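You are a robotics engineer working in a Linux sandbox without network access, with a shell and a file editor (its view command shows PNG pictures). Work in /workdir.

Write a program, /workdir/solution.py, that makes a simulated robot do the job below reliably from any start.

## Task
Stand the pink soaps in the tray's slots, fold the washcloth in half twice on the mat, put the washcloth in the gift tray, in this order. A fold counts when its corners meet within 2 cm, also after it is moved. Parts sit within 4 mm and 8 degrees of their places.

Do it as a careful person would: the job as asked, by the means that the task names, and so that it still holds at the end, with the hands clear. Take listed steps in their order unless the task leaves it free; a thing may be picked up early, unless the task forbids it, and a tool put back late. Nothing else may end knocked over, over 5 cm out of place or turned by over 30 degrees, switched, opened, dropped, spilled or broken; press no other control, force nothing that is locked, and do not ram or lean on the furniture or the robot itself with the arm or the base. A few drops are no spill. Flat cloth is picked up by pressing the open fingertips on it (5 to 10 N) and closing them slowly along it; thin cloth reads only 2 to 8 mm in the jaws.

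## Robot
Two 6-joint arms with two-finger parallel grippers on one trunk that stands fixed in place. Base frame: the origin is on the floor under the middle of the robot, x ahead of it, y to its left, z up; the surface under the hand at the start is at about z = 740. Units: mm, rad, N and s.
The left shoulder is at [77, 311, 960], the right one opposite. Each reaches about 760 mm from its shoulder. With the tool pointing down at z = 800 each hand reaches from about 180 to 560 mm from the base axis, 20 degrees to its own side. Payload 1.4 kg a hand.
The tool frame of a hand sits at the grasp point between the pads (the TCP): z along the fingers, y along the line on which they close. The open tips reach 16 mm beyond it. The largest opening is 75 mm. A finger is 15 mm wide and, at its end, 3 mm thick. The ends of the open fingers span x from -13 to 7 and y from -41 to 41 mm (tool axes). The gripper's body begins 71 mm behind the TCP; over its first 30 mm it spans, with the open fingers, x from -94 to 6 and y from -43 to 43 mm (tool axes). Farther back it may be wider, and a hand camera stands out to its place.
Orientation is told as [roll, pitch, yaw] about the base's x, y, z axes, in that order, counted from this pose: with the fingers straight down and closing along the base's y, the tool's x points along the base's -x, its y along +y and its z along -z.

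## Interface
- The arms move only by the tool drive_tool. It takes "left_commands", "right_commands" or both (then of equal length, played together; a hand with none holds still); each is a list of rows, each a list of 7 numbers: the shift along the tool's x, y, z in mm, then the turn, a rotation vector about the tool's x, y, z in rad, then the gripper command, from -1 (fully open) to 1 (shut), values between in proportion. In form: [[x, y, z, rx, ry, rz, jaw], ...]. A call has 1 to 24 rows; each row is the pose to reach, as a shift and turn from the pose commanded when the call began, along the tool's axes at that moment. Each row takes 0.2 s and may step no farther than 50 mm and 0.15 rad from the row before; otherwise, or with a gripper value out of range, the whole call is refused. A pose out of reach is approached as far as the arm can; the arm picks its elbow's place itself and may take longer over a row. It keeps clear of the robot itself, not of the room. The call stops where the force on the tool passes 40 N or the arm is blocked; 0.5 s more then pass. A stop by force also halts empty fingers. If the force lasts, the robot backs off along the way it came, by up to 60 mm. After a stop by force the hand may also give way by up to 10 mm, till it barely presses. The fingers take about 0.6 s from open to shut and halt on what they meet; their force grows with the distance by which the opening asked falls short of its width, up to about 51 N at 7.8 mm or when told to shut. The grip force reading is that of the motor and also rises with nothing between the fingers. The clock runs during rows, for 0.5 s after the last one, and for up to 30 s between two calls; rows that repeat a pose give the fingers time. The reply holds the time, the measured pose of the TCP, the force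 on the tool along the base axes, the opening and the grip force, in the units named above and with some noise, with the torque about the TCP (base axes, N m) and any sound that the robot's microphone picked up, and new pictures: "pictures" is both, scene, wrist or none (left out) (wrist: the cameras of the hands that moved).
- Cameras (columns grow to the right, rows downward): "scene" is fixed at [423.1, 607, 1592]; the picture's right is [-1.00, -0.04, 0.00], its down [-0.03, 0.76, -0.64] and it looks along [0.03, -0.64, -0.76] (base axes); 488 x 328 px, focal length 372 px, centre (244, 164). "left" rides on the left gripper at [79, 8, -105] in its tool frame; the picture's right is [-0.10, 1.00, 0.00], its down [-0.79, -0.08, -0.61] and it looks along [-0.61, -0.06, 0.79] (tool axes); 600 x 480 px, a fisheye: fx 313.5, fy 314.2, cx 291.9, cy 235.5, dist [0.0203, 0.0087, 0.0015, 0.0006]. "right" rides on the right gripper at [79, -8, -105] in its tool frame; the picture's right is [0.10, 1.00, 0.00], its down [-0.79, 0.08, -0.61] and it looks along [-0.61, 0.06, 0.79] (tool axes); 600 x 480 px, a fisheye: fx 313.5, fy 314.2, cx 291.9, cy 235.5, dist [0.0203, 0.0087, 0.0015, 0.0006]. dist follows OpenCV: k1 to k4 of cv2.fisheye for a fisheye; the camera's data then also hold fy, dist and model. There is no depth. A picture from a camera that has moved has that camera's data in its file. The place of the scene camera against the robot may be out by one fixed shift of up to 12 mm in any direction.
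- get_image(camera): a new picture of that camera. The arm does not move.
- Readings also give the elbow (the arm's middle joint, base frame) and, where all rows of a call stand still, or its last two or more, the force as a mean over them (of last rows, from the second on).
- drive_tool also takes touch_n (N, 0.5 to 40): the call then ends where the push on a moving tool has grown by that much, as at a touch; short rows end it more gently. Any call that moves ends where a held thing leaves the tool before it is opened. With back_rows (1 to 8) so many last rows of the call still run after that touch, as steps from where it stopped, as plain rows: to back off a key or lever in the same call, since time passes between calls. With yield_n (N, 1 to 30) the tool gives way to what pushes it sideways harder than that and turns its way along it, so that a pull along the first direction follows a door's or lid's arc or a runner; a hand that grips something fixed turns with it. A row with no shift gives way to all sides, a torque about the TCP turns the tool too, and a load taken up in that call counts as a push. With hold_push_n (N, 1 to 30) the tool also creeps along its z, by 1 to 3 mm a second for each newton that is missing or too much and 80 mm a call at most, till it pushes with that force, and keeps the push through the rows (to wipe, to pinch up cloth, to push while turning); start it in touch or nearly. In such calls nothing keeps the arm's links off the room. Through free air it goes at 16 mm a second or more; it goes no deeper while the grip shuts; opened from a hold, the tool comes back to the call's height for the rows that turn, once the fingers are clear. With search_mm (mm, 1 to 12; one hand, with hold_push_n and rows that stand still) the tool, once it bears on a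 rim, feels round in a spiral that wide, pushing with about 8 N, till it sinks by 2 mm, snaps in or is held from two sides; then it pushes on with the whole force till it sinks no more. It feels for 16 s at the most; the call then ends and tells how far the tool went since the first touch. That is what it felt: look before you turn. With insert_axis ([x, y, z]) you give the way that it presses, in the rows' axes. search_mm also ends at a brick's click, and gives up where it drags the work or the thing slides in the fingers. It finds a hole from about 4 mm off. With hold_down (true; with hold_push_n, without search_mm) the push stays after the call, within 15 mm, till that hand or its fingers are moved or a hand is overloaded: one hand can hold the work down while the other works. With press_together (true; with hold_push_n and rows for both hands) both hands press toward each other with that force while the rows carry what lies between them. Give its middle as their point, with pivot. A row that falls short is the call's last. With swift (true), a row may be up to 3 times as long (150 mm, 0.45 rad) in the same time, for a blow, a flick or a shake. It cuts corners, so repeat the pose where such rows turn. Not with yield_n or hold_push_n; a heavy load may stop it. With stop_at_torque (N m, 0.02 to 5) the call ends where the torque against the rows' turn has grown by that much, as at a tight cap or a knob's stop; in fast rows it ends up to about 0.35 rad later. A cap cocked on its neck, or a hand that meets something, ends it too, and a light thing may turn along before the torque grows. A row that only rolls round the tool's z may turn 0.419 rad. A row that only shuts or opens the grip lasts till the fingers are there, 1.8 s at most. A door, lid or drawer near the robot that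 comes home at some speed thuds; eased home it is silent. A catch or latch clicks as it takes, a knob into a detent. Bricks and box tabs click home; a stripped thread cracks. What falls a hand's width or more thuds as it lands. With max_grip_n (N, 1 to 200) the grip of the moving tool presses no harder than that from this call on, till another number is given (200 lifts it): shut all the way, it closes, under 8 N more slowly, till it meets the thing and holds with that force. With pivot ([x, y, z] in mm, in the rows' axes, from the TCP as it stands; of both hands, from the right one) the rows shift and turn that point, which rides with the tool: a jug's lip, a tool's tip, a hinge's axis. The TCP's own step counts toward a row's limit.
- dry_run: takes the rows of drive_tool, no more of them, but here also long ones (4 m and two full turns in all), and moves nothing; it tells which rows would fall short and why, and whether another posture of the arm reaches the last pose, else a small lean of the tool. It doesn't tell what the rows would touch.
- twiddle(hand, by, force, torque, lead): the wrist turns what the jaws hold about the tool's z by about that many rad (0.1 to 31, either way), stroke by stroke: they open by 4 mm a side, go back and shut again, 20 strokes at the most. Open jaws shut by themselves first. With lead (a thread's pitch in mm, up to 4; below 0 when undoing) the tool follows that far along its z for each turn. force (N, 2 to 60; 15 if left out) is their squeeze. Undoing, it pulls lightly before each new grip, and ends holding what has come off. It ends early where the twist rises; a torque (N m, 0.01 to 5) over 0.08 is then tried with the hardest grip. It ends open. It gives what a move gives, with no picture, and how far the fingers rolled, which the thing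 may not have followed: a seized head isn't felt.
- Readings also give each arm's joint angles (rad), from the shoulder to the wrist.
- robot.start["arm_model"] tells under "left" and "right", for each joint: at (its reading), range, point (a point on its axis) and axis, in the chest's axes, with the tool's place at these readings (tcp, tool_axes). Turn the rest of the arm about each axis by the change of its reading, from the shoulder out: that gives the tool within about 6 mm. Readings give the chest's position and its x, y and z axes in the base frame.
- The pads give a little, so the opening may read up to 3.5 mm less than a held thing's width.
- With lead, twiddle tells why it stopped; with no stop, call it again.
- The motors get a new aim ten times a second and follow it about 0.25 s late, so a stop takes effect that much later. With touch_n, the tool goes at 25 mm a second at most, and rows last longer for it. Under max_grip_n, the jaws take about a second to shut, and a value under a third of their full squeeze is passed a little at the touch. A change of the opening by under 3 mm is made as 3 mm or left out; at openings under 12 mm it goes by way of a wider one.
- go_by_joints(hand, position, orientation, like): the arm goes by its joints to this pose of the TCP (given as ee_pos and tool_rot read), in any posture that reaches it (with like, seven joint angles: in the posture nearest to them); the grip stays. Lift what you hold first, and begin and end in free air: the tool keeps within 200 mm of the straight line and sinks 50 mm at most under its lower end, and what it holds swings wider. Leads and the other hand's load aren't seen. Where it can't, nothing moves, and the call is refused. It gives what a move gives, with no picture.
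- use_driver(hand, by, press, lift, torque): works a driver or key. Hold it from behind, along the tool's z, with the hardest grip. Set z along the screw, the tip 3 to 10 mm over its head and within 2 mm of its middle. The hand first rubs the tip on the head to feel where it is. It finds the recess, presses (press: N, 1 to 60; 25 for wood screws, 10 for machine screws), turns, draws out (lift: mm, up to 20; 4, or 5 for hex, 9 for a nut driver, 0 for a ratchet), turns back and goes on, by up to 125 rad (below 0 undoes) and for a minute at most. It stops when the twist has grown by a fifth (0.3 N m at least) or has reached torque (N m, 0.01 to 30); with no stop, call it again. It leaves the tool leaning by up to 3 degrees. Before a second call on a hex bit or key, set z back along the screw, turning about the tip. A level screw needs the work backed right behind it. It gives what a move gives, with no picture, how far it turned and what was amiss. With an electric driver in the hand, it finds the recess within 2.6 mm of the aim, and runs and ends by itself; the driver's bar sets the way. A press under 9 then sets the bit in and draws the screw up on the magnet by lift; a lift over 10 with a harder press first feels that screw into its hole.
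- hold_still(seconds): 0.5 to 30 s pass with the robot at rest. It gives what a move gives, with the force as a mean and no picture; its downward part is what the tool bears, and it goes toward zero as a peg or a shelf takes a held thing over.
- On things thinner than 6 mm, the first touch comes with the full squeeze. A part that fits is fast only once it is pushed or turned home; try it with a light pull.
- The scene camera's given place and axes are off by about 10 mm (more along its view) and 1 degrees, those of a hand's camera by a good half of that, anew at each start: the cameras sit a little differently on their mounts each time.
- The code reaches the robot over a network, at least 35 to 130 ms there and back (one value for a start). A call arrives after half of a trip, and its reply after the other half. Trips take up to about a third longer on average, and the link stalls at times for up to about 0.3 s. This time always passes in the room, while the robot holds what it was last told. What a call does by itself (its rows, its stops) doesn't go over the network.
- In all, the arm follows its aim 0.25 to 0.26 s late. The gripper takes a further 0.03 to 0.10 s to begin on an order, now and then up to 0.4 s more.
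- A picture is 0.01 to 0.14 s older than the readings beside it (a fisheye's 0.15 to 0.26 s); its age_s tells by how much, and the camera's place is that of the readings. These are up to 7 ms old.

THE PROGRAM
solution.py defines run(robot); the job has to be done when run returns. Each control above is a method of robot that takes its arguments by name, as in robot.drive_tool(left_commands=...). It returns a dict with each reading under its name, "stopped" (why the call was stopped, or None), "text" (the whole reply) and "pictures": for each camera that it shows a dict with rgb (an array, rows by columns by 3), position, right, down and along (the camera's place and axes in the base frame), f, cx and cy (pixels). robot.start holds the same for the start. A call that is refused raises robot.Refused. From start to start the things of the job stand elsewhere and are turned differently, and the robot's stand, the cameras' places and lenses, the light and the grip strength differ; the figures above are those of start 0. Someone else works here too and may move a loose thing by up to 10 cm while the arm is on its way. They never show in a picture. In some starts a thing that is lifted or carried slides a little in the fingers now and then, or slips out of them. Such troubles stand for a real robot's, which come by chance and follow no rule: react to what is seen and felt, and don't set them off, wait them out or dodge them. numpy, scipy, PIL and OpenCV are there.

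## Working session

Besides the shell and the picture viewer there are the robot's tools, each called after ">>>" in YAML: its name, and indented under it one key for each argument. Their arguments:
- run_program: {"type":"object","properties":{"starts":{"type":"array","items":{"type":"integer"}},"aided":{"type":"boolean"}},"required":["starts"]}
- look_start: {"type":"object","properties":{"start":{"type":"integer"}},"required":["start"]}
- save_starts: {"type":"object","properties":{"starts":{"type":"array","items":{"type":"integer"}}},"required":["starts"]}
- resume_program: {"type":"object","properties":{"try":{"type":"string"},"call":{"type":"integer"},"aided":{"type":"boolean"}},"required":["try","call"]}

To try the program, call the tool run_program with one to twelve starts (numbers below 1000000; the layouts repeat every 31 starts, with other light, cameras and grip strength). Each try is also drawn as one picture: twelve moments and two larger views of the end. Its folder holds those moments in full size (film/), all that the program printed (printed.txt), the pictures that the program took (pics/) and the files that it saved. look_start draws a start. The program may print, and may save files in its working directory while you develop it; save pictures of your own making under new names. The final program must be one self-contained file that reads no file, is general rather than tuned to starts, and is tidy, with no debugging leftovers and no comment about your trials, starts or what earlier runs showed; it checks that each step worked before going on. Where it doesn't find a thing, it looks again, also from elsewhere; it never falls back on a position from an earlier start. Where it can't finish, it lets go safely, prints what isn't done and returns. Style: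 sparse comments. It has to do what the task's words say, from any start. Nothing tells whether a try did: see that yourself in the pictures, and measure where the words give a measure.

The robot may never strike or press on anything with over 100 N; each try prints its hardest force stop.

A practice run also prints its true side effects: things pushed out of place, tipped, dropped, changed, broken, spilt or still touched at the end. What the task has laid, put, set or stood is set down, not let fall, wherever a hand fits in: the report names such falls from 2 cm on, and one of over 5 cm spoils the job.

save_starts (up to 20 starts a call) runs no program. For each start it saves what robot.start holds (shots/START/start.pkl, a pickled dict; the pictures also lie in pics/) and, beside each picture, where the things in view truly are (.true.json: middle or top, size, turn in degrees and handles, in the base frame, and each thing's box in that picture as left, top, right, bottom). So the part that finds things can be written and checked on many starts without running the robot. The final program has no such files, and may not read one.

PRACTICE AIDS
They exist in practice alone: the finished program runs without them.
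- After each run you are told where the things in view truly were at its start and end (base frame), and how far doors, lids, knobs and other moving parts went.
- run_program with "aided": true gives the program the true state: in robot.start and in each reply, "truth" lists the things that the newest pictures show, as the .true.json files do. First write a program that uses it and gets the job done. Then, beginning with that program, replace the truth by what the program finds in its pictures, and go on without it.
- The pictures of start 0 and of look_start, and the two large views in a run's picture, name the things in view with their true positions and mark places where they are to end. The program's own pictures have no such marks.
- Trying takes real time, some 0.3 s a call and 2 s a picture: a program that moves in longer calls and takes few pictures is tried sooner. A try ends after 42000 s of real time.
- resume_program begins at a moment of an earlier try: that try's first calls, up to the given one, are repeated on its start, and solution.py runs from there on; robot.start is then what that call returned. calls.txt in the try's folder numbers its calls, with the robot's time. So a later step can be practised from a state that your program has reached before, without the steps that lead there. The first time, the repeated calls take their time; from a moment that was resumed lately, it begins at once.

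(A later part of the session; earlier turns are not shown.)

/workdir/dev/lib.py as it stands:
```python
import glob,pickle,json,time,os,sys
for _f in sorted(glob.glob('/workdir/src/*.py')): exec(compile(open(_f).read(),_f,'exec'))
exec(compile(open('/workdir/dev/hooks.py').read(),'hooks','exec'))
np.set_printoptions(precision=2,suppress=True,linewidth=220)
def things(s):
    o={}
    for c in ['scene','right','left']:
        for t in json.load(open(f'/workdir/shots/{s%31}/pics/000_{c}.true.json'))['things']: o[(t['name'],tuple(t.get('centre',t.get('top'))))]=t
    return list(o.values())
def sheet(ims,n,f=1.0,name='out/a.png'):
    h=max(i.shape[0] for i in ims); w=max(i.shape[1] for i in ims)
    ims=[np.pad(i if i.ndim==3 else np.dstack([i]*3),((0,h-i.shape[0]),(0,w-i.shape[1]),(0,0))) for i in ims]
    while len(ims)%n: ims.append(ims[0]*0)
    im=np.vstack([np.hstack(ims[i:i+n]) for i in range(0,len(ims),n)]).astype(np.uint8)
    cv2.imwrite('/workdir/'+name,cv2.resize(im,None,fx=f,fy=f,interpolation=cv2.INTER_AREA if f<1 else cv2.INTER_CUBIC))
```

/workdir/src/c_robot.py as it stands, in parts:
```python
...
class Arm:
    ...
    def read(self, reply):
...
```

>>> run_program:
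  starts: [12]
  aided: true

```text
start 12: the program ran to its end; ended at 170 s after 175 calls; force stops 0; side effects: none; picture: runs/006_start12/film.png
truly, at the start (base frame, mm): gift tray middle [487.0, -245.0, 756.0], turned -56.0 degrees; guest soap middle [476.0, 225.0, 767.0], turned -62.0 degrees; guest soap middle [287.0, 261.0, 767.0], turned -153.0 degrees; guest soap middle [384.0, 237.0, 767.0], turned 102.0 degrees; guest soap middle [602.0, 255.0, 767.0], turned -176.0 degrees; washcloth middle [353.0, 13.0, 761.0], its own corners [[392.0, 32.0, 745.0], [428.0, -75.0, 745.0], [241.0, 7.0, 744.0], [354.0, 163.0, 746.0]], 37% lying open; mat top [438.0, 10.0, 742.0], turned -90.0 degrees; gift tray top [468.0, -217.0, 747.0], turned -56.0 degrees; banded soap bar middle [398.0, 320.0, 755.0], turned -4.0 degrees; brown mailer right inner wall middle [397.0, 413.0, 741.0], turned to -0.0 degrees (shut 90.0, open 0.0); brown mailer right wall top middle [397.0, 443.0, 741.0], turned to -0.0 degrees (shut 90.0, open 0.0); brown mailer right front ear middle [319.0, 483.0, 741.0], turned to -0.0 degrees (shut 90.0, open 0.0); brown mailer right outer wall middle [397.0, 474.0, 741.0], turned to -0.0 degrees (shut 90.0, open 0.0)
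truly, at the end (base frame, mm): gift tray middle [487.0, -245.0, 756.0], turned -56.0 degrees; guest soap middle [476.0, 225.0, 767.0], turned -62.0 degrees; guest soap middle [287.0, 261.0, 767.0], turned -153.0 degrees; guest soap middle [384.0, 237.0, 767.0], turned 102.0 degrees; guest soap middle [602.0, 255.0, 767.0], turned -176.0 degrees; washcloth middle [353.0, 13.0, 761.0], its own corners [[392.0, 32.0, 745.0], [428.0, -75.0, 745.0], [241.0, 7.0, 744.0], [354.0, 163.0, 746.0]], 37% lying open; mat top [438.0, 10.0, 742.0], turned -90.0 degrees; gift tray top [468.0, -217.0, 747.0], turned -56.0 degrees; brown mailer right front ear middle [319.0, 483.0, 741.0], turned to -0.0 degrees (shut 90.0, open 0.0); banded soap bar middle [398.0, 320.0, 755.0], turned -4.0 degrees; brown mailer right inner wall middle [397.0, 413.0, 741.0], turned to -0.0 degrees (shut 90.0, open 0.0); brown mailer right wall top middle [397.0, 443.0, 741.0], turned to -0.0 degrees (shut 90.0, open 0.0); brown mailer right outer wall middle [397.0, 474.0, 741.0], turned to -0.0 degrees (shut 90.0, open 0.0); brown mailer front wall middle [318.0, 590.0, 741.0], turned to 0.0 degrees (shut 90.0, open 0.0); brown mailer right back ear middle [475.0, 483.0, 741.0], turned to 0.0 degrees (shut 90.0, open 0.0); brown mailer middle [397.0, 590.0, 741.0], turned -90.0 degrees
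truly, parts that move: brown mailer right inner wall turns from 90 (shut) to 0 (open) degrees: -0 at the start, -0 to -0 on the way, -0 at the end; brown mailer right wall top turns from 90 (shut) to 0 (open) degrees: -0 at the start, -0 to -0 on the way, -0 at the end; brown mailer right front ear turns from 90 (shut) to 0 (open) degrees: -0 at the start, -0 to -0 on the way, -0 at the end; brown mailer right outer wall turns from 90 (shut) to 0 (open) degrees: -0 at the start, -0 to -0 on the way, -0 at the end; brown mailer front wall turns from 90 (shut) to 0 (open) degrees: 0 at the start, 0 to 0 on the way, 0 at the end; brown mailer right back ear turns from 90 (shut) to 0 (open) degrees: 0 at the start, 0 to 0 on the way, 0 at the end
```

```bash
cd /workdir; python3 - <<'E'
exec(open('/workdir/dev/lib.py').read())
o=np.array(pickle.load(open(sorted(glob.glob('runs/*_start12/k*_id.pkl'))[-1],'rb')))*1000
n=len(o)//2; ims=[]
for p in range(2):
    d=o[p*n:(p+1)*n]
    for j in range(6):
        im=np.full((300,300,3),255,np.uint8); P=lambda a,b:(int(150+a*3.6),int(150-b*3.6))
        cv2.line(im,P(-40,-40),P(40,40),(200,200,200)); 
        for g in range(-40,41,10): cv2.line(im,P(g,-40),P(g,40),(235,235,235)); cv2.line(im,P(-40,g),P(40,g),(235,235,235))
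        pts=[P(*d[i,:,j]) for i in range(46)]; cv2.polylines(im,[np.array(pts)],False,(255,0,0),1)
        for q in pts: cv2.circle(im,q,2,(0,0,255),-1)
        ims.append(im)
    np.set_printoptions(precision=0,suppress=True)
    for k in range(8): print(d[46+3*k,0],'lag',d[46+3*k,1]-d[46+3*k,0],'back',d[47+3*k,1],d[48+3*k,1],'| dither',d[70+2*k+1,1])
sheet(ims,6)
E
```

```text
[ 11. -18. -37. -39.  25.  33.] lag [ -6.  14.   2.  10. -11. -10.] back [  1.  -5. -16.   6.  -2.   2.] [  1.  -5. -16.   6.  -2.   2.] | dither [-0.  6. -2.  1.  0.  1.]
[  9.  18.   3.  35.  25. -40.] lag [ -3. -13. -10.   1.  -4.   6.] back [ 2.  4. -4.  7.  5. -6.] [ 2.  5. -5.  8.  2. -5.] | dither [-1. -6.  0.  2.  0.  1.]
[ 29. -37.  18. -26.  29.   3.] lag [-4. 13.  2. -1. -1. -2.] back [  3. -20.  15.  -8.  -0.  -1.] [  3. -20.  15.  -8.   0.  -1.] | dither [-1.  1. -2.  2. -2.  1.]
[-16.  -6. -38. -30.  14.  12.] lag [  1. -10.  19.   1.  -6.  -4.] back [ -7. -18.   4. -11.   0.   2.] [ -7. -17.   4. -10.   0.   2.] | dither [ 2.  6. -8.  4.  0.  1.]
[ 9. -9. 40. 38. 15. 12.] lag [-3. -5.  0. -1. -4. -6.] back [  3. -11.  21.   4.   0.   4.] [  2. -11.  20.   4.   0.   4.] | dither [ 1.  5.  7. -4. -0.  1.]
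[ 15.  -9. -29.  18.   2. -15.] lag [-4. -2. 21. -8. -1.  7.] back [  5. -12.   5.  -5.   0.  -3.] [  4. -12.   5.  -4.   0.  -3.] | dither [0. 1. 5. 0. 0. 1.]
[ -1.  31.  35. -11.   6. -14.] lag [  3. -15.   0.  -0.  -3.   1.] back [ 1. 18.  1.  1.  2. -1.] [ 1. 18.  0.  0.  1. -1.] | dither [ 1.  8. -4.  5. -0. -1.]
[  8. -13.  -9.  31. -22.  10.] lag [-3. 23. -4.  2.  1. -6.] back [ 1.  8.  0.  1. -4.  2.] [ 1.  8.  0.  1. -4.  2.] | dither [ 2. -1.  7. -3.  2.  1.]
[ 11. -18. -37. -39.  25.  33.] lag [-1. 14.  7.  6. -2. -4.] back [  7. -12.  21. -20.   7.   7.] [  6. -11.  22. -20.   8.   7.] | dither [-0. -0.  5. -4.  2.  0.]
[  9.  18.   3.  35.  25. -40.] lag [  1. -16.  17. -12.  -2.  10.] back [ 5.  3. 12.  2.  5. -2.] [ 5.  3. 12.  2.  7. -4.] | dither [  1.  13. -25.  11.  -2.  -2.]
[ 29. -37.  18. -26.  29.   3.] lag [-2. 10. 15. -5. -1. -2.] back [ 10. -20.  17. -10.   9.   3.] [  9. -20.  17. -10.  10.   3.] | dither [ 3. -1. 11. -9.  5.  0.]
[-16.  -6. -38. -30.  14.  12.] lag [  3.   1. -12.  18.  -2.  -2.] back [ -3.  -9. -11.  -3.   4.   5.] [ -1.  -8. -11.   1.   4.   4.] | dither [ 2.  2.  9. -5.  4.  1.]
[ 9. -9. 40. 38. 15. 12.] lag [ -6.  -2. -17.   3.  -6.  -5.] back [-1. -5. -9. 16.  2.  0.] [ -1.  -5. -10.  16.   2.  -0.] | dither [-1. -0. 14. -5. -2.  1.]
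[ 15.  -9. -29.  18.   2. -15.] lag [-8.  6. -1.  5. -2.  3.] back [ 5. -8. -0. -3.  0. -2.] [ 4. -8. -0. -3.  0. -2.] | dither [-0.  5. 14. -8. -0. -4.]
[ -1.  31.  35. -11.   6. -14.] lag [  5. -31.  18.  -8.  -0.   7.] back [ 5.  7.  4. 12.  5.  0.] [ 5.  6.  2. 11.  5. -1.] | dither [-0.  7.  1. -2.  0.  3.]
[  8. -13.  -9.  31. -22.  10.] lag [ 1. 15. 12. -2.  8.  0.] back [ 4.  4. -0. 10. -3.  7.] [ 4.  3. -0. 10. -3.  7.] | dither [ 0.  5.  2. -3.  0.  0.]
```

View /workdir/out/a.png

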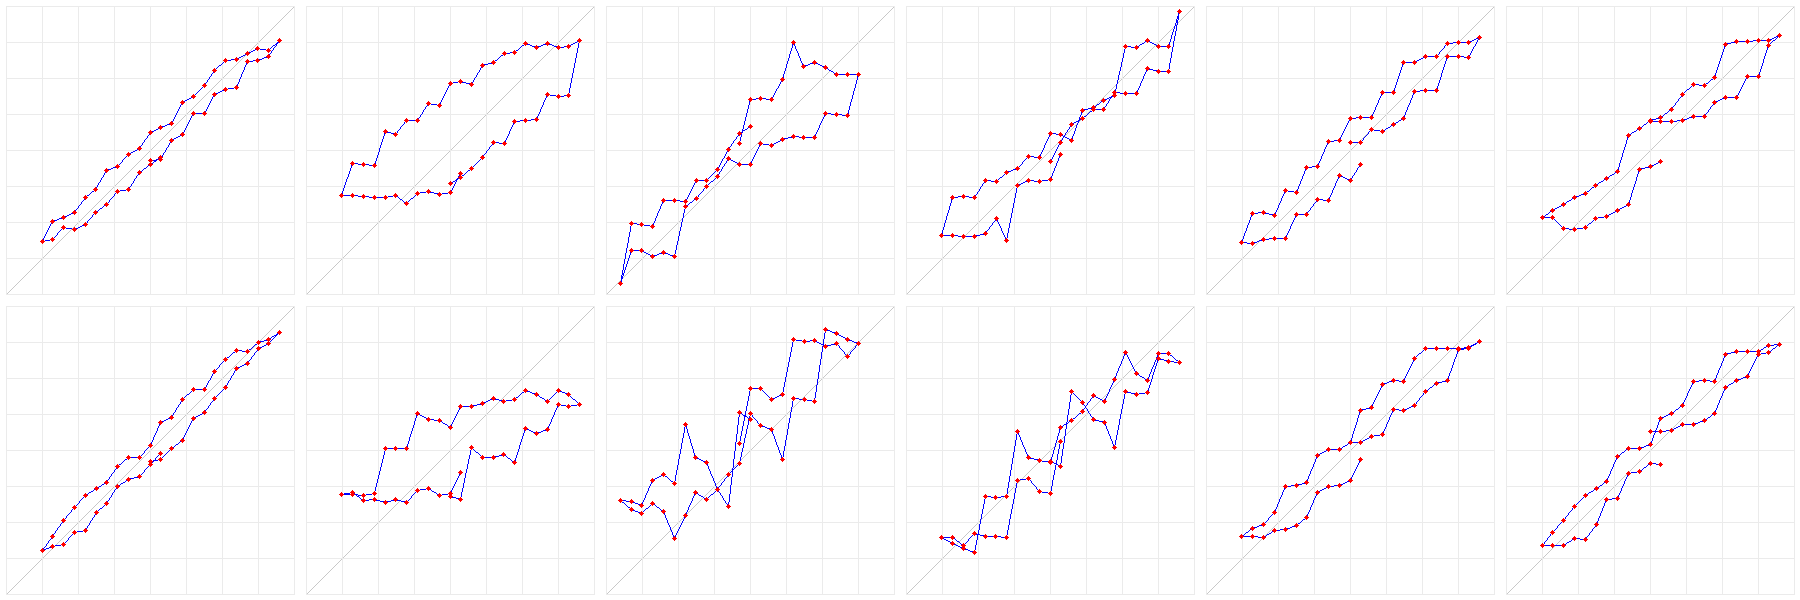

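```bash
cd /workdir && ls -la . src dev exp runs && wc -l src/*.py
```

```text
.:
total 88
drwxr-xr-x 10 agent agent  4096 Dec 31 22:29 .
drwxr-xr-x 22 root  root   4096 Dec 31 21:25 ..
drwxr-xr-x  2 agent agent  4096 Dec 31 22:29 dev
drwxr-xr-x  2 agent agent  4096 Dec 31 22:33 exp
drwxr-xr-x  2 agent agent  4096 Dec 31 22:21 out
drwxr-xr-x  2 agent agent  4096 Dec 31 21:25 pics
drwxr-xr-x  9 agent agent  4096 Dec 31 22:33 runs
drwxr-xr-x 33 agent agent  4096 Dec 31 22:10 shots
-rw-r--r--  1 agent agent 43469 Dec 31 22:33 solution.py
drwxr-xr-x  2 agent agent  4096 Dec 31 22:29 src
drwxr-xr-x  3 agent agent  4096 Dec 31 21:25 start0

dev:
total 76
drwxr-xr-x  2 agent agent 4096 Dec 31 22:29 .
drwxr-xr-x 10 agent agent 4096 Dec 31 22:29 ..
-rw-r--r--  1 agent agent 1950 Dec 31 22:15 base0.py
-rw-r--r--  1 agent agent  453 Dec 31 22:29 build.py
-rw-r--r--  1 agent agent 4148 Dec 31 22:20 fit0.py
-rw-r--r--  1 agent agent 1548 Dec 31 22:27 hooks.py
-rw-r--r--  1 agent agent  986 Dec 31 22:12 kin.py
-rw-r--r--  1 agent agent 1794 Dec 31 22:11 lay.py
-rw-r--r--  1 agent agent  962 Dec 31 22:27 lib.py
-rw-r--r--  1 agent agent 1213 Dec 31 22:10 mont.py
-rw-r--r--  1 agent agent  759 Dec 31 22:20 t1.py
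-rw-r--r--  1 agent agent 1987 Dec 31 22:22 t2.py
-rw-r--r--  1 agent agent 1899 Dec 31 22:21 t3.py
-rw-r--r--  1 agent agent  546 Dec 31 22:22 t4.py
-rw-r--r--  1 agent agent 2393 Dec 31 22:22 t5.py
-rw-r--r--  1 agent agent 1124 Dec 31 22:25 t6.py
-rw-r--r--  1 agent agent  875 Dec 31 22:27 t7.py
-rw-r--r--  1 agent agent 1751 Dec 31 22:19 vis0.py

exp:
total 16
drwxr-xr-x  2 agent agent 4096 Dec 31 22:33 .
drwxr-xr-x 10 agent agent 4096 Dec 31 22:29 ..
-rw-r--r--  1 agent agent 1466 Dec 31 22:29 e1.py
-rw-r--r--  1 agent agent 1083 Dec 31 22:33 e2.py

runs:
total 36
drwxr-xr-x  9 agent agent 4096 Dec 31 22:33 .
drwxr-xr-x 10 agent agent 4096 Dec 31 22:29 ..
drwxr-xr-x  4 agent agent 4096 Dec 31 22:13 003_start0
drwxr-xr-x  4 agent agent 4096 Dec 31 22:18 004_start27
drwxr-xr-x  4 agent agent 4096 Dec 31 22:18 004_start58
drwxr-xr-x  4 agent agent 4096 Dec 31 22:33 005_start12
drwxr-xr-x  4 agent agent 4096 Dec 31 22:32 005_start15
drwxr-xr-x  4 agent agent 4096 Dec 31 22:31 005_start4
drwxr-xr-x  4 agent agent 4096 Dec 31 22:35 006_start12

src:
total 56
drwxr-xr-x  2 agent agent  4096 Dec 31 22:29 .
drwxr-xr-x 10 agent agent  4096 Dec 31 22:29 ..
-rw-r--r--  1 agent agent  4836 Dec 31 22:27 a_geometry.py
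-rw-r--r--  1 agent agent 17730 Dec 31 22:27 b_vision.py
-rw-r--r--  1 agent agent 18270 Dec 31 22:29 c_robot.py
  170 src/a_geometry.py
  366 src/b_vision.py
  366 src/c_robot.py
  902 total
```

```bash
cd /workdir && cat src/a_geometry.py src/b_vision.py
```

```text
"""Stand the soaps in the tray, spread the washcloth, fold it twice and lay it in the tray.

Lengths are in mm and angles in rad; a pose is a pair (position, rotation matrix) in the base frame.
"""
import itertools

import cv2
import numpy as np
from scipy import ndimage

TABLE_Z = 740.0
MAT_Z = 742.0
MAT_HALF = 170.0
TRAY_HALF = np.array([130.0, 104.0])
TRAY_HEIGHT = 30.0
TRAY_FLOOR = 5.0
SLOT_X = 94.0
SLOT_YS = (-75.0, -25.0, 25.0, 75.0)
SLOT_HALF = np.array([28.0, 13.0])
BED_X = -34.0
BED_HALF = np.array([90.0, 98.0])
SOAP_HALF = np.array([27.0, 12.0, 27.0])
FINGER_REACH = 16.0
FULL_OPENING = 75.0

UP = np.array([0.0, 0.0, 1.0])
TOOL_DOWN = np.diag([-1.0, 1.0, -1.0])


class Trouble(Exception):
    """A step could not be done."""


# ---------------------------------------------------------------- geometry

def rot(vector):
    return cv2.Rodrigues(np.asarray(vector, float))[0]


def rotvec(R):
    return cv2.Rodrigues(np.ascontiguousarray(R, float))[0].ravel()


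def rot_x(a):
    c, s = np.cos(a), np.sin(a)
    return np.array([[1, 0, 0], [0, c, -s], [0, s, c]])


def rot_y(a):
    c, s = np.cos(a), np.sin(a)
    return np.array([[c, 0, s], [0, 1, 0], [-s, 0, c]])


def rot_z(a):
    c, s = np.cos(a), np.sin(a)
    return np.array([[c, -s, 0], [s, c, 0], [0, 0, 1]])


def norm(v):
    return np.linalg.norm(v, axis=-1)


def unit(v):
    v = np.asarray(v, float)
    return v / np.maximum(norm(v), 1e-9)[..., None]


def wrap(a, period=2 * np.pi):
    return (a + period / 2) % period - period / 2


def heading(v):
    return np.arctan2(v[1], v[0])


def at_height(p, z):
    return np.array([p[0], p[1], z], float)


def hand_turn(yaw, lean=0.0):
    """Fingers down, turned by yaw, their tips swung by lean away from the camera's side."""
    return rot_z(yaw) @ rot_y(-lean) @ TOOL_DOWN


def compose(a, b):
    return a[0] + a[1] @ b[0], a[1] @ b[1]


def inverse(a):
    return -a[1].T @ a[0], a[1].T


def shifted(pose, by):
    return pose[0] + by, pose[1]


def blend(a, b, t):
    return a[0] + t * (b[0] - a[0]), rot(t * rotvec(b[1] @ a[1].T)) @ a[1]


def to_world(pose, points):
    return np.asarray(points, float) @ pose[1].T + pose[0]


def to_local(pose, points):
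    return (np.asarray(points, float) - pose[0]) @ pose[1]


def twist(axis, through, about):
    return np.r_[np.cross(axis, about - through), axis]


def frame_twists(pose, about):
    """How a point and its axes move with shifts and turns along the axes of pose."""
    return [np.r_[a, 0, 0, 0] for a in pose[1].T] + [twist(a, pose[0], about) for a in pose[1].T]


# ---------------------------------------------------------------- arm kinematics

SIDE = {"left": 1, "right": -1}
JOINT_LOW = np.array([-2.583, -1.535, 0.40, -1.535, 0.035, -2.059])
JOINT_HIGH = np.array([3.019, 2.059, 3.054, 1.535, 3.106, 2.059])
UPPER_ARM, FOREARM, WRIST_LINK = 264.0, np.array([245.0, 0.0, 60.0]), 74.0
WRIST_TO_TCP = np.array([44.0, 0.0, 166.3])
FLANGE = np.array([[0.0, 0.0, 1.0], [0.0, 1.0, 0.0], [-1.0, 0.0, 0.0]])


def arm_base(side):
    return np.array([60.0, 300.0 * side, 960.0])


def chain(side, q):
    """The tool's pose, a point on each joint's axis, and the axes."""
    R = rot_z(-side * q[0])
    axes = [-side * UP] + [R[:, 1]] * 3
    points = [arm_base(side), arm_base(side) + 20 * R[:, 0]]
    for angle, link in zip((q[1], q[2] - np.pi / 2, q[3]), (UPPER_ARM * UP, FOREARM, [WRIST_LINK, 0, 0])):
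        R = R @ rot_y(angle)
        points.append(points[-1] + R @ link)
    axes.append(side * R[:, 2])
    R = R @ rot_z(side * (q[4] - np.pi / 2))
    axes.append(-side * R[:, 0])
    R = R @ rot_x(-side * q[5]) @ FLANGE
    return (points[-1] + R @ WRIST_TO_TCP, R), np.array(points + points[-1:]), np.array(axes)


def solve_joints(side, pose):
    """Elbow-up joint angles for a pose, regardless of their limits; None beyond the arm's length."""
    wrist = pose[0] - pose[1] @ WRIST_TO_TCP - arm_base(side)
    azimuth = heading(wrist)
    M = rot_z(-azimuth) @ pose[1] @ FLANGE.T
    pitch = np.arctan2(-M[2, 0], M[0, 0])
    r = np.hypot(wrist[0], wrist[1]) - 20 - WRIST_LINK * np.cos(pitch)
    z = wrist[2] + WRIST_LINK * np.sin(pitch)
    fore = np.hypot(FOREARM[0], FOREARM[2])
    cosine = (r * r + z * z - UPPER_ARM ** 2 - fore ** 2) / (2 * UPPER_ARM * fore)
    if abs(cosine) > 1:
        return None
    bend = np.arccos(cosine)
    q2 = np.arctan2(r, z) - np.arctan2(fore * np.sin(bend), UPPER_ARM + fore * np.cos(bend))
    q3 = bend + np.arctan2(FOREARM[2], FOREARM[0])
    return np.array([-side * azimuth, q2, q3, pitch - q2 - q3 + np.pi / 2,
                     np.pi / 2 + side * np.arcsin(np.clip(M[1, 0], -1, 1)),
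                     -side * np.arctan2(-M[1, 2], M[1, 1])])


def joint_margin(q):
    return -1.0 if q is None else float(min((q - JOINT_LOW).min(), (JOINT_HIGH - q).min()))


# ---------------------------------------------------------------- pictures

def sample(image, pixels):
    pixels = np.asarray(pixels, np.float32)
    shape = pixels.shape[:-1]
    out = cv2.remap(image, pixels.reshape(-1, shape[-1], 2), None, cv2.INTER_LINEAR,
                    borderMode=cv2.BORDER_CONSTANT, borderValue=0)
    return out.reshape(shape + image.shape[2:])


def disc(radius):
    return cv2.getStructuringElement(cv2.MORPH_ELLIPSE, (2 * int(radius) + 1,) * 2)


def ramp(x, low, high):
    return np.clip((x - low) / (high - low), 0, 1).astype(np.float32)


def given_pose(picture):
    axes = np.array([picture["right"], picture["down"], picture["along"]], float).T
    return np.array(picture["position"], float), rot(rotvec(axes))


class Grid:
    """A level raster over the table, indexed by x and then y."""

    def __init__(self, centre, half, step):
        self.step = step
        self.origin = np.asarray(centre[:2], float) - half
        self.shape = tuple(np.round(2 * np.broadcast_to(half, 2) / step).astype(int) + 1)
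        self.xy = self.origin + step * np.moveaxis(np.indices(self.shape), 0, -1)

    def points(self, z):
        return np.dstack([self.xy, np.broadcast_to(float(z), self.shape)])

    def place(self, index):
        return self.origin + self.step * np.asarray(index, float)

    def read(self, image, points):
        index = (np.asarray(points)[..., :2] - self.origin) / self.step
        return sample(image.astype(np.float32), np.atleast_2d(index[..., ::-1])).reshape(index.shape[:-1])

    def box(self, pose, half):
        local = to_local(pose, self.points(pose[0][2]))
        return (np.abs(local[..., :2]) <= half[:2]).all(-1)


class View:
    """A picture with its camera's pose. red and blue are log colour ratios against green, zero on the table."""

    def __init__(self, picture, pose, white=None, hidden=None):
        self.pose = pose
        self.focal = np.array([picture["f"], picture.get("fy", picture["f"])], float)
        self.centre = np.array([picture["cx"], picture["cy"]], float)
        self.dist = picture.get("dist")
        rgb = picture["rgb"].astype(np.float32)
        smooth = np.log(cv2.GaussianBlur(rgb, (0, 0), 0.8) + 2)
        chroma = smooth[..., [0, 2]] - smooth[..., 1:2]
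        self.rgb = cv2.GaussianBlur(rgb, (0, 0), 0.5)
        self.grey = self.rgb.mean(2)
        self.level = np.percentile(self.grey, 85)
        self.white = self.table_colour(chroma) if white is None else white
        self.red, self.blue = np.moveaxis((chroma - self.white).astype(np.float32), 2, 0)
        self.open = np.ones_like(self.grey) if hidden is None else (~hidden).astype(np.float32)
        self.open[self.grey < 0.06 * self.level] = 0
        self.lit = ramp(self.grey, 0.1 * self.level, 0.2 * self.level)

    def table_colour(self, chroma):
        pixels = self.project(Grid((500, -50), np.array([250, 450]), 8).points(TABLE_Z))
        grey, colour = sample(self.grey, pixels).ravel(), sample(chroma, pixels).reshape(-1, 2)
        plain = (grey > 5) & (colour[:, 1] > -0.35) & (colour[:, 0] - colour[:, 1] < 0.45)
        return np.median(colour[plain & (grey >= np.percentile(grey[plain], 60))], axis=0)

    def bend(self, angle):
        k, s = self.dist, angle * angle
        return 1 + s * (k[0] + s * (k[1] + s * (k[2] + s * k[3])))

    def project(self, points):
        X = to_local(self.pose, points)
        if self.dist is None:
            return X[..., :2] / np.maximum(X[..., 2:], 1e-3) * self.focal + self.centre
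        radius = norm(X[..., :2]) + 1e-9
        angle = np.arctan2(radius, X[..., 2])
        return X[..., :2] * (angle * self.bend(angle) / radius)[..., None] * self.focal + self.centre

    def rays(self, pixels):
        m = (np.asarray(pixels, float) - self.centre) / self.focal
        radius = norm(m) + 1e-9
        angle = np.arctan(radius)
        if self.dist is not None:
            for _ in range(8):
                angle = radius / self.bend(angle)
        local = np.concatenate([m * (np.sin(angle) / radius)[..., None], np.cos(angle)[..., None]], -1)
        return local @ self.pose[1].T

    def on_plane(self, pixels, z):
        rays = self.rays(pixels)
        return self.pose[0] + rays * ((z - self.pose[0][2]) / np.minimum(rays[..., 2], -1e-3))[..., None]

    def look_up(self, image, points):
        return sample(image, self.project(points))

    def sees(self, points):
        return self.look_up(self.open, points) > 0.9

    def wood(self):
        hue = -self.blue / np.maximum(self.red, 0.02)
        return ramp(self.red, 0.1, 0.16) * ramp(hue, 0.8, 1.1) * ramp(-hue, -2.7, -2.3) * self.lit

    def yellow(self):
        return ramp(-self.blue, 0.22, 0.34) * ramp(-self.blue - 2.4 * self.red, -0.04, 0.04) * self.lit

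    def green(self):
        return ramp(-self.red, 0.14, 0.22) * self.lit

    def pink(self):
        return ramp(self.red + 0.8 * self.blue, 0.05, 0.13) * ramp(self.red, 0.08, 0.14) * self.lit

    def plain(self):
        return ramp(-np.abs(self.red + 0.02), -0.13, -0.08) * ramp(-np.abs(self.blue), -0.18, -0.12) * self.lit


# ---------------------------------------------------------------- fitting outlines

def outline(corners, step, inset=2.0):
    """Points along a closed outline, and its direction at each."""
    points, directions = [], []
    for a, b in zip(corners, np.roll(corners, -1, axis=0)):
        length = norm(b - a)
        along = np.linspace(inset, length - inset, max(int(length / step), 2))
        points.append(a + along[:, None] * (b - a) / length)
        directions.append(np.tile((b - a) / length, (len(along), 1)))
    return np.vstack(points), np.vstack(directions)


def level_outline(centre, half, step):
    """Points round a level rectangle, with the direction along it and the one out of it."""
    corners = np.array([[1, -1, 0], [1, 1, 0], [-1, 1, 0], [-1, -1, 0]]) * [half[0], half[1], 0] + centre
    points, along = outline(corners.astype(float), step, 2.5)
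    return points, along, np.cross(along, UP)


def mat_model(eye):
    points, along, out = level_outline([0, 0, 0], [MAT_HALF] * 2, 6)
    points[((eye - points) * out).sum(1) > 0, 2] -= 1.5
    return [(points, along, out, is_mat_edge)]


def tray_model(eye):
    points, along, out = level_outline([0, 0, TRAY_HEIGHT], TRAY_HALF, 5)
    points[((eye - points) * out).sum(1) > 0, 2] = 0
    slots = [level_outline([SLOT_X, y, TRAY_HEIGHT], SLOT_HALF, 3) for y in SLOT_YS]
    return [(points, along, out, is_tray_edge), (*map(np.vstack, zip(*slots)), is_slot_edge)]


def soap_model(eye):
    """The edges between a face that is turned to the eye and one that is not."""
    points, along, out = [], [], []
    for axis, a, b in itertools.product(range(3), (-1, 1), (-1, 1)):
        first, second, direction = np.roll(np.eye(3), -axis - 1, axis=0)
        middle = (a * first + b * second) * SOAP_HALF
        if (a * first @ (eye - middle) > 0) != (b * second @ (eye - middle) > 0):
            for t in np.arange(2 - SOAP_HALF[axis], SOAP_HALF[axis] - 1.9, 1.25):
                points.append(middle + t * direction)
                along.append(direction)
                out.append(a * first + b * second)
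    return [(np.array(points), np.array(along), np.array(out), is_soap_edge)]


def is_mat_edge(inside, outside):
    ratio = np.log((outside.grey + 1e-3) / (inside.grey + 1e-3))
    return ((ratio > 0.2) & (ratio < 1.0) & (inside.grey > 0.22) & (np.abs(inside.red + 0.06) < 0.07)
            & (np.abs(inside.blue - 0.02) < 0.11) & (np.abs(outside.red) < 0.07) & (np.abs(outside.blue) < 0.12))


def is_wood(side):
    return (side.red > 0.12) & (side.blue < -0.9 * side.red) & (side.blue > -2.6 * side.red)


def is_tray_edge(inside, outside):
    return is_wood(inside) & (outside.red < 0.09) & (outside.blue > -0.17) & (outside.grey > 0.25)


def is_slot_edge(inside, outside):
    return is_wood(outside) & (inside.red > 0.08) & (inside.blue < -0.6 * inside.red) & (outside.grey > 1.12 * inside.grey)


def is_soap_edge(inside, outside):
    pink_inside, pink_outside = (side.red + 0.8 * side.blue for side in (inside, outside))
    return (pink_inside > 0.07) & (pink_outside < 0.06) & (outside.soap < 0.5) & (outside.grey > 0.2) & (inside.grey > 0.15)


class Shades:
    def __init__(self, values):
        self.grey, self.red, self.blue, self.soap = np.moveaxis(values, -1, 0)


def soap_mask(view, distance):
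    """The soaps with their pale stripes filled in, as seen from that far."""
    radius = np.clip(5.5 * view.focal[0] / distance, 2, 16)
    return cv2.morphologyEx(view.pink(), cv2.MORPH_CLOSE, disc(radius))


def trace_edges(view, layers, points, along, out, test, reach):
    """For each model point: the outward normal in the picture, the edge's offset along it, whether one was found."""
    pixels = view.project(points)
    tangent = unit(view.project(points + 0.5 * along) - pixels)
    normal = tangent[:, ::-1] * [1, -1]
    normal *= np.sign(((view.project(points + 0.5 * out) - pixels) * normal).sum(1))[:, None]
    line = pixels[:, None] + np.arange(-reach - 4, reach + 5)[None, :, None] * normal[:, None]
    profile = [sum(sample(layer, line + s * tangent[:, None]) for s in (-1.2, 0, 1.2)) / 3 for layer in layers]
    colour, shades, clear = profile
    slope = norm(colour[:, 4:-2] - colour[:, 2:-4])
    before, here, after = slope[:, :-2], slope[:, 1:-1], slope[:, 2:]
    good = (here >= before) & (here > after) & (here > 0.3 * norm(colour[:, 7:-1] - colour[:, 1:-7]))
    good &= test(Shades(shades[:, 1:-7]), Shades(shades[:, 7:-1])) & (np.minimum(clear[:, 1:-7], clear[:, 7:-1]) > 0.99)
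    offsets = np.arange(-reach, reach + 1)
    merit = good * here * np.exp(-(offsets / reach) ** 2)
    best = (np.arange(len(points)), merit.argmax(1))
    a, b, c = before[best], here[best], after[best]
    offset = offsets[best[1]] + np.clip(0.5 * (a - c) / np.minimum(a - 2 * b + c, -1e-9), -0.5, 0.5)
    return normal, offset, merit[best] > 0, clear[:, reach + 4] > 0.99


class Fit:
    """A model laid onto the edges in some views. The guess is trusted within sigmas along the given axes."""

    def __init__(self, views, model, guess, sigmas, reaches, axes=np.eye(3)):
        self.pose = guess
        turn = np.kron(np.eye(2), axes)
        prior = turn @ np.diag(np.asarray(sigmas, float) ** -2) @ turn.T
        layers = []
        for view in views:
            soap = soap_mask(view, norm(view.pose[0] - guess[0])) if model is soap_model else 0 * view.grey
            layers.append((view.rgb, np.dstack([view.grey / view.level, view.red, view.blue, soap]).astype(np.float32), view.open))
        for reach in reaches:
            rows, offsets = self.measure(views, layers, model, reach)
            drift = np.r_[self.pose[0] - guess[0], rotvec(self.pose[1] @ guess[1].T)]
            step = np.zeros(6)
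            for scale in (reach, reach / 2, reach / 4, reach / 6, reach / 8):
                weights = 1 / (1 + ((offsets - rows @ step) / max(scale, 0.5)) ** 2) / max(reach / 3, 1) ** 2
                self.information = rows.T @ (rows * weights[:, None])
                step = np.linalg.solve(self.information + prior, rows.T @ (weights * offsets) - prior @ drift)
            self.pose = self.pose[0] + step[:3], rot(step[3:]) @ self.pose[1]
        self.support = int((np.abs(offsets - rows @ step) < 1.0).sum())
        self.spread = np.sqrt(np.diag(np.linalg.inv(self.information + prior)))

    def measure(self, views, layers, model, reach):
        rows, offsets, self.in_sight = [], [], 0
        self.marks = []  #dev
        for view, layer in zip(views, layers):
            for points, along, out, test in model(to_local(self.pose, view.pose[0])):
                points, along, out = to_world(self.pose, points), along @ self.pose[1].T, out @ self.pose[1].T
                normal, offset, found, in_sight = trace_edges(view, layer, points, along, out, test, reach)
                pixels = view.project(points)
                slope = np.stack([((view.project(points + 0.1 * e) - pixels) * normal).sum(1) for e in np.eye(3)], 1) / 0.1
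                rows.append(np.hstack([slope, np.cross(points - self.pose[0], slope)])[found])
                offsets.append(offset[found])
                self.in_sight += int(in_sight.sum())
                self.marks.append((view, pixels, pixels + offset[:, None] * normal, found))  #dev
        return np.vstack(rows), np.concatenate(offsets)


# ---------------------------------------------------------------- finding things

WORK_AREA = ((470, -130), np.array([400, 640]))


def match_shape(grid, images, template, radius, turns):
    """The best score at each cell, and the turn that gives it. template(x, y) gives one weight map per image."""
    span = np.arange(-int(radius / grid.step), int(radius / grid.step) + 1) * grid.step
    X, Y = np.meshgrid(span, span, indexing="ij")
    best, best_turn = np.full(grid.shape, -np.inf), np.zeros(grid.shape)
    for turn in turns:
        c, s = np.cos(turn), np.sin(turn)
        weights = template(c * X + s * Y, c * Y - s * X)
        score = sum(cv2.filter2D(image.astype(np.float32), -1, weight.astype(np.float32), borderType=cv2.BORDER_CONSTANT)
                    for image, weight in zip(images, weights))
        best_turn[score > best] = turn
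        best = np.maximum(best, score)
    return best, best_turn


def share(region):
    return region / max(region.sum(), 1)


def box_distance(x, y, half):
    return np.maximum(np.abs(x) - half[0], np.abs(y) - half[1])


def peaks(grid, score, turn, z, count, apart):
    score = score.copy()
    for _ in range(count):
        index = np.unravel_index(score.argmax(), score.shape)
        yield score[index], (at_height(grid.place(index), z), rot_z(turn[index]))
        score[norm(grid.xy - grid.place(index)) < apart] = -np.inf


def find_mat(view):
    """The mat's fit in one view, its x axis leading away from the robot; None if it doesn't show."""
    grid = Grid(*WORK_AREA, 6)
    points = grid.points(MAT_Z)
    plain = view.look_up(view.plain() * view.open, points)
    shade = np.log(np.maximum(view.look_up(view.grey, points), 1) / view.level)
    teal = plain * ramp(-view.look_up(cv2.blur(view.red, (5, 5)), points), 0.015, 0.04) * ramp(shade, -1.6, -1.3)
    bright = plain * ramp(shade, -0.65, -0.3)

    def template(x, y):
        d = box_distance(x, y, [MAT_HALF] * 2)
        inner, outer = share((d < 0) & (d > -20)), share((d > 0) & (d < 20))
        return inner - outer, outer - inner, 2 * share(d < 0)

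    score, turn = match_shape(grid, [teal, bright, view.look_up(view.yellow(), points)], template, 275, np.arange(0, np.pi / 2, 0.05))
    fits = []
    for _, (centre, R) in peaks(grid, score, turn, MAT_Z, 3, 50):
        guess = centre, rot_z(heading(centre) + wrap(heading(R[:, 0]) - heading(centre), np.pi / 2))
        scale = view.focal[0] / norm(view.pose[0] - centre)
        reaches = [max(int(r * scale), 3) for r in (40, 28, 18, 10, 6, 3, 3)]
        fits.append(Fit([view], mat_model, guess, [30, 30, 25, 0.07, 0.07, 0.1], reaches))
    fit = max(fits, key=lambda f: f.support)
    return fit if fit.support >= 70 else None


def find_tray(views):
    """The tray's fit in some views; None if it doesn't show."""
    grid = Grid(*WORK_AREA, 5)
    woods, darks, seen = [], [], []
    for view in views:
        wood, top = view.wood(), grid.points(TABLE_Z + TRAY_HEIGHT)
        covered = view.look_up(np.maximum(1 - view.lit * view.open, view.pink()), top)
        seen.append(view.look_up(np.ones_like(wood), top) * (1 - covered))
        woods.append(np.minimum(view.look_up(wood, top), view.look_up(np.maximum(wood, 1 - view.lit), grid.points(TABLE_Z + 3))))
        shade = np.log(view.look_up(view.grey, top) + 2)
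        darks.append(ramp(cv2.morphologyEx(shade, cv2.MORPH_BLACKHAT, disc(4)), 0.1, 0.4) * view.look_up(np.maximum(wood, 1 - view.lit), top))
    total = np.maximum(sum(seen), 1)
    wood = sum(s * (2 * w - 1) for s, w in zip(seen, woods)) / total
    dark = sum(s * d for s, d in zip(seen, darks)) / total

    def template(x, y):
        d = box_distance(x, y, TRAY_HALF)
        slots = np.any([box_distance(x - SLOT_X, y - slot, SLOT_HALF) < 0 for slot in SLOT_YS], axis=0)
        return share(d < 0) - 0.7 * share((d > 0) & (d < 25)), share(slots) - share((d < 0) & (x > 55) & ~slots)

    score, turn = match_shape(grid, [wood, dark], template, 200, np.arange(0, 2 * np.pi, 0.07))
    guesses = [compose(pose, (np.zeros(3), rot_z(flip))) for _, pose in peaks(grid, score, turn, TABLE_Z, 2, 80) for flip in (0, np.pi)]
    fit = max((Fit(views, tray_model, guess, [15, 15, 3, 0.015, 0.015, 0.1], (8, 5, 4, 3, 3)) for guess in guesses), key=lambda f: f.support)
    return fit if fit.support >= max(100, 0.3 * fit.in_sight) else None


def fingertips(greys):
    """The pixels of the two open fingertips and the mask of the gripper, from pictures at various poses."""
    grey = np.percentile(greys, 80, axis=0).astype(np.float32)
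    local = cv2.GaussianBlur(cv2.dilate(grey, disc(45)), (0, 0), 10)
    dark = cv2.morphologyEx((grey < 0.5 * np.minimum(local, np.percentile(grey, 70))).astype(np.uint8), cv2.MORPH_OPEN, disc(1))
    labels, _ = ndimage.label(dark)
    height, width = grey.shape
    gripper = labels == np.bincount(labels[-60:, width // 3:2 * width // 3].ravel())[1:].argmax() + 1
    tips = []
    for first, last in ((width // 5, width // 2), (width // 2, 4 * width // 5)):
        top = np.nonzero(gripper[:, first:last].any(1))[0][0]
        rows, columns = np.nonzero(gripper[top:top + 4, first:last])
        tips.append([first + columns.mean(), top + rows.mean()])
    return np.array(tips), gripper
```

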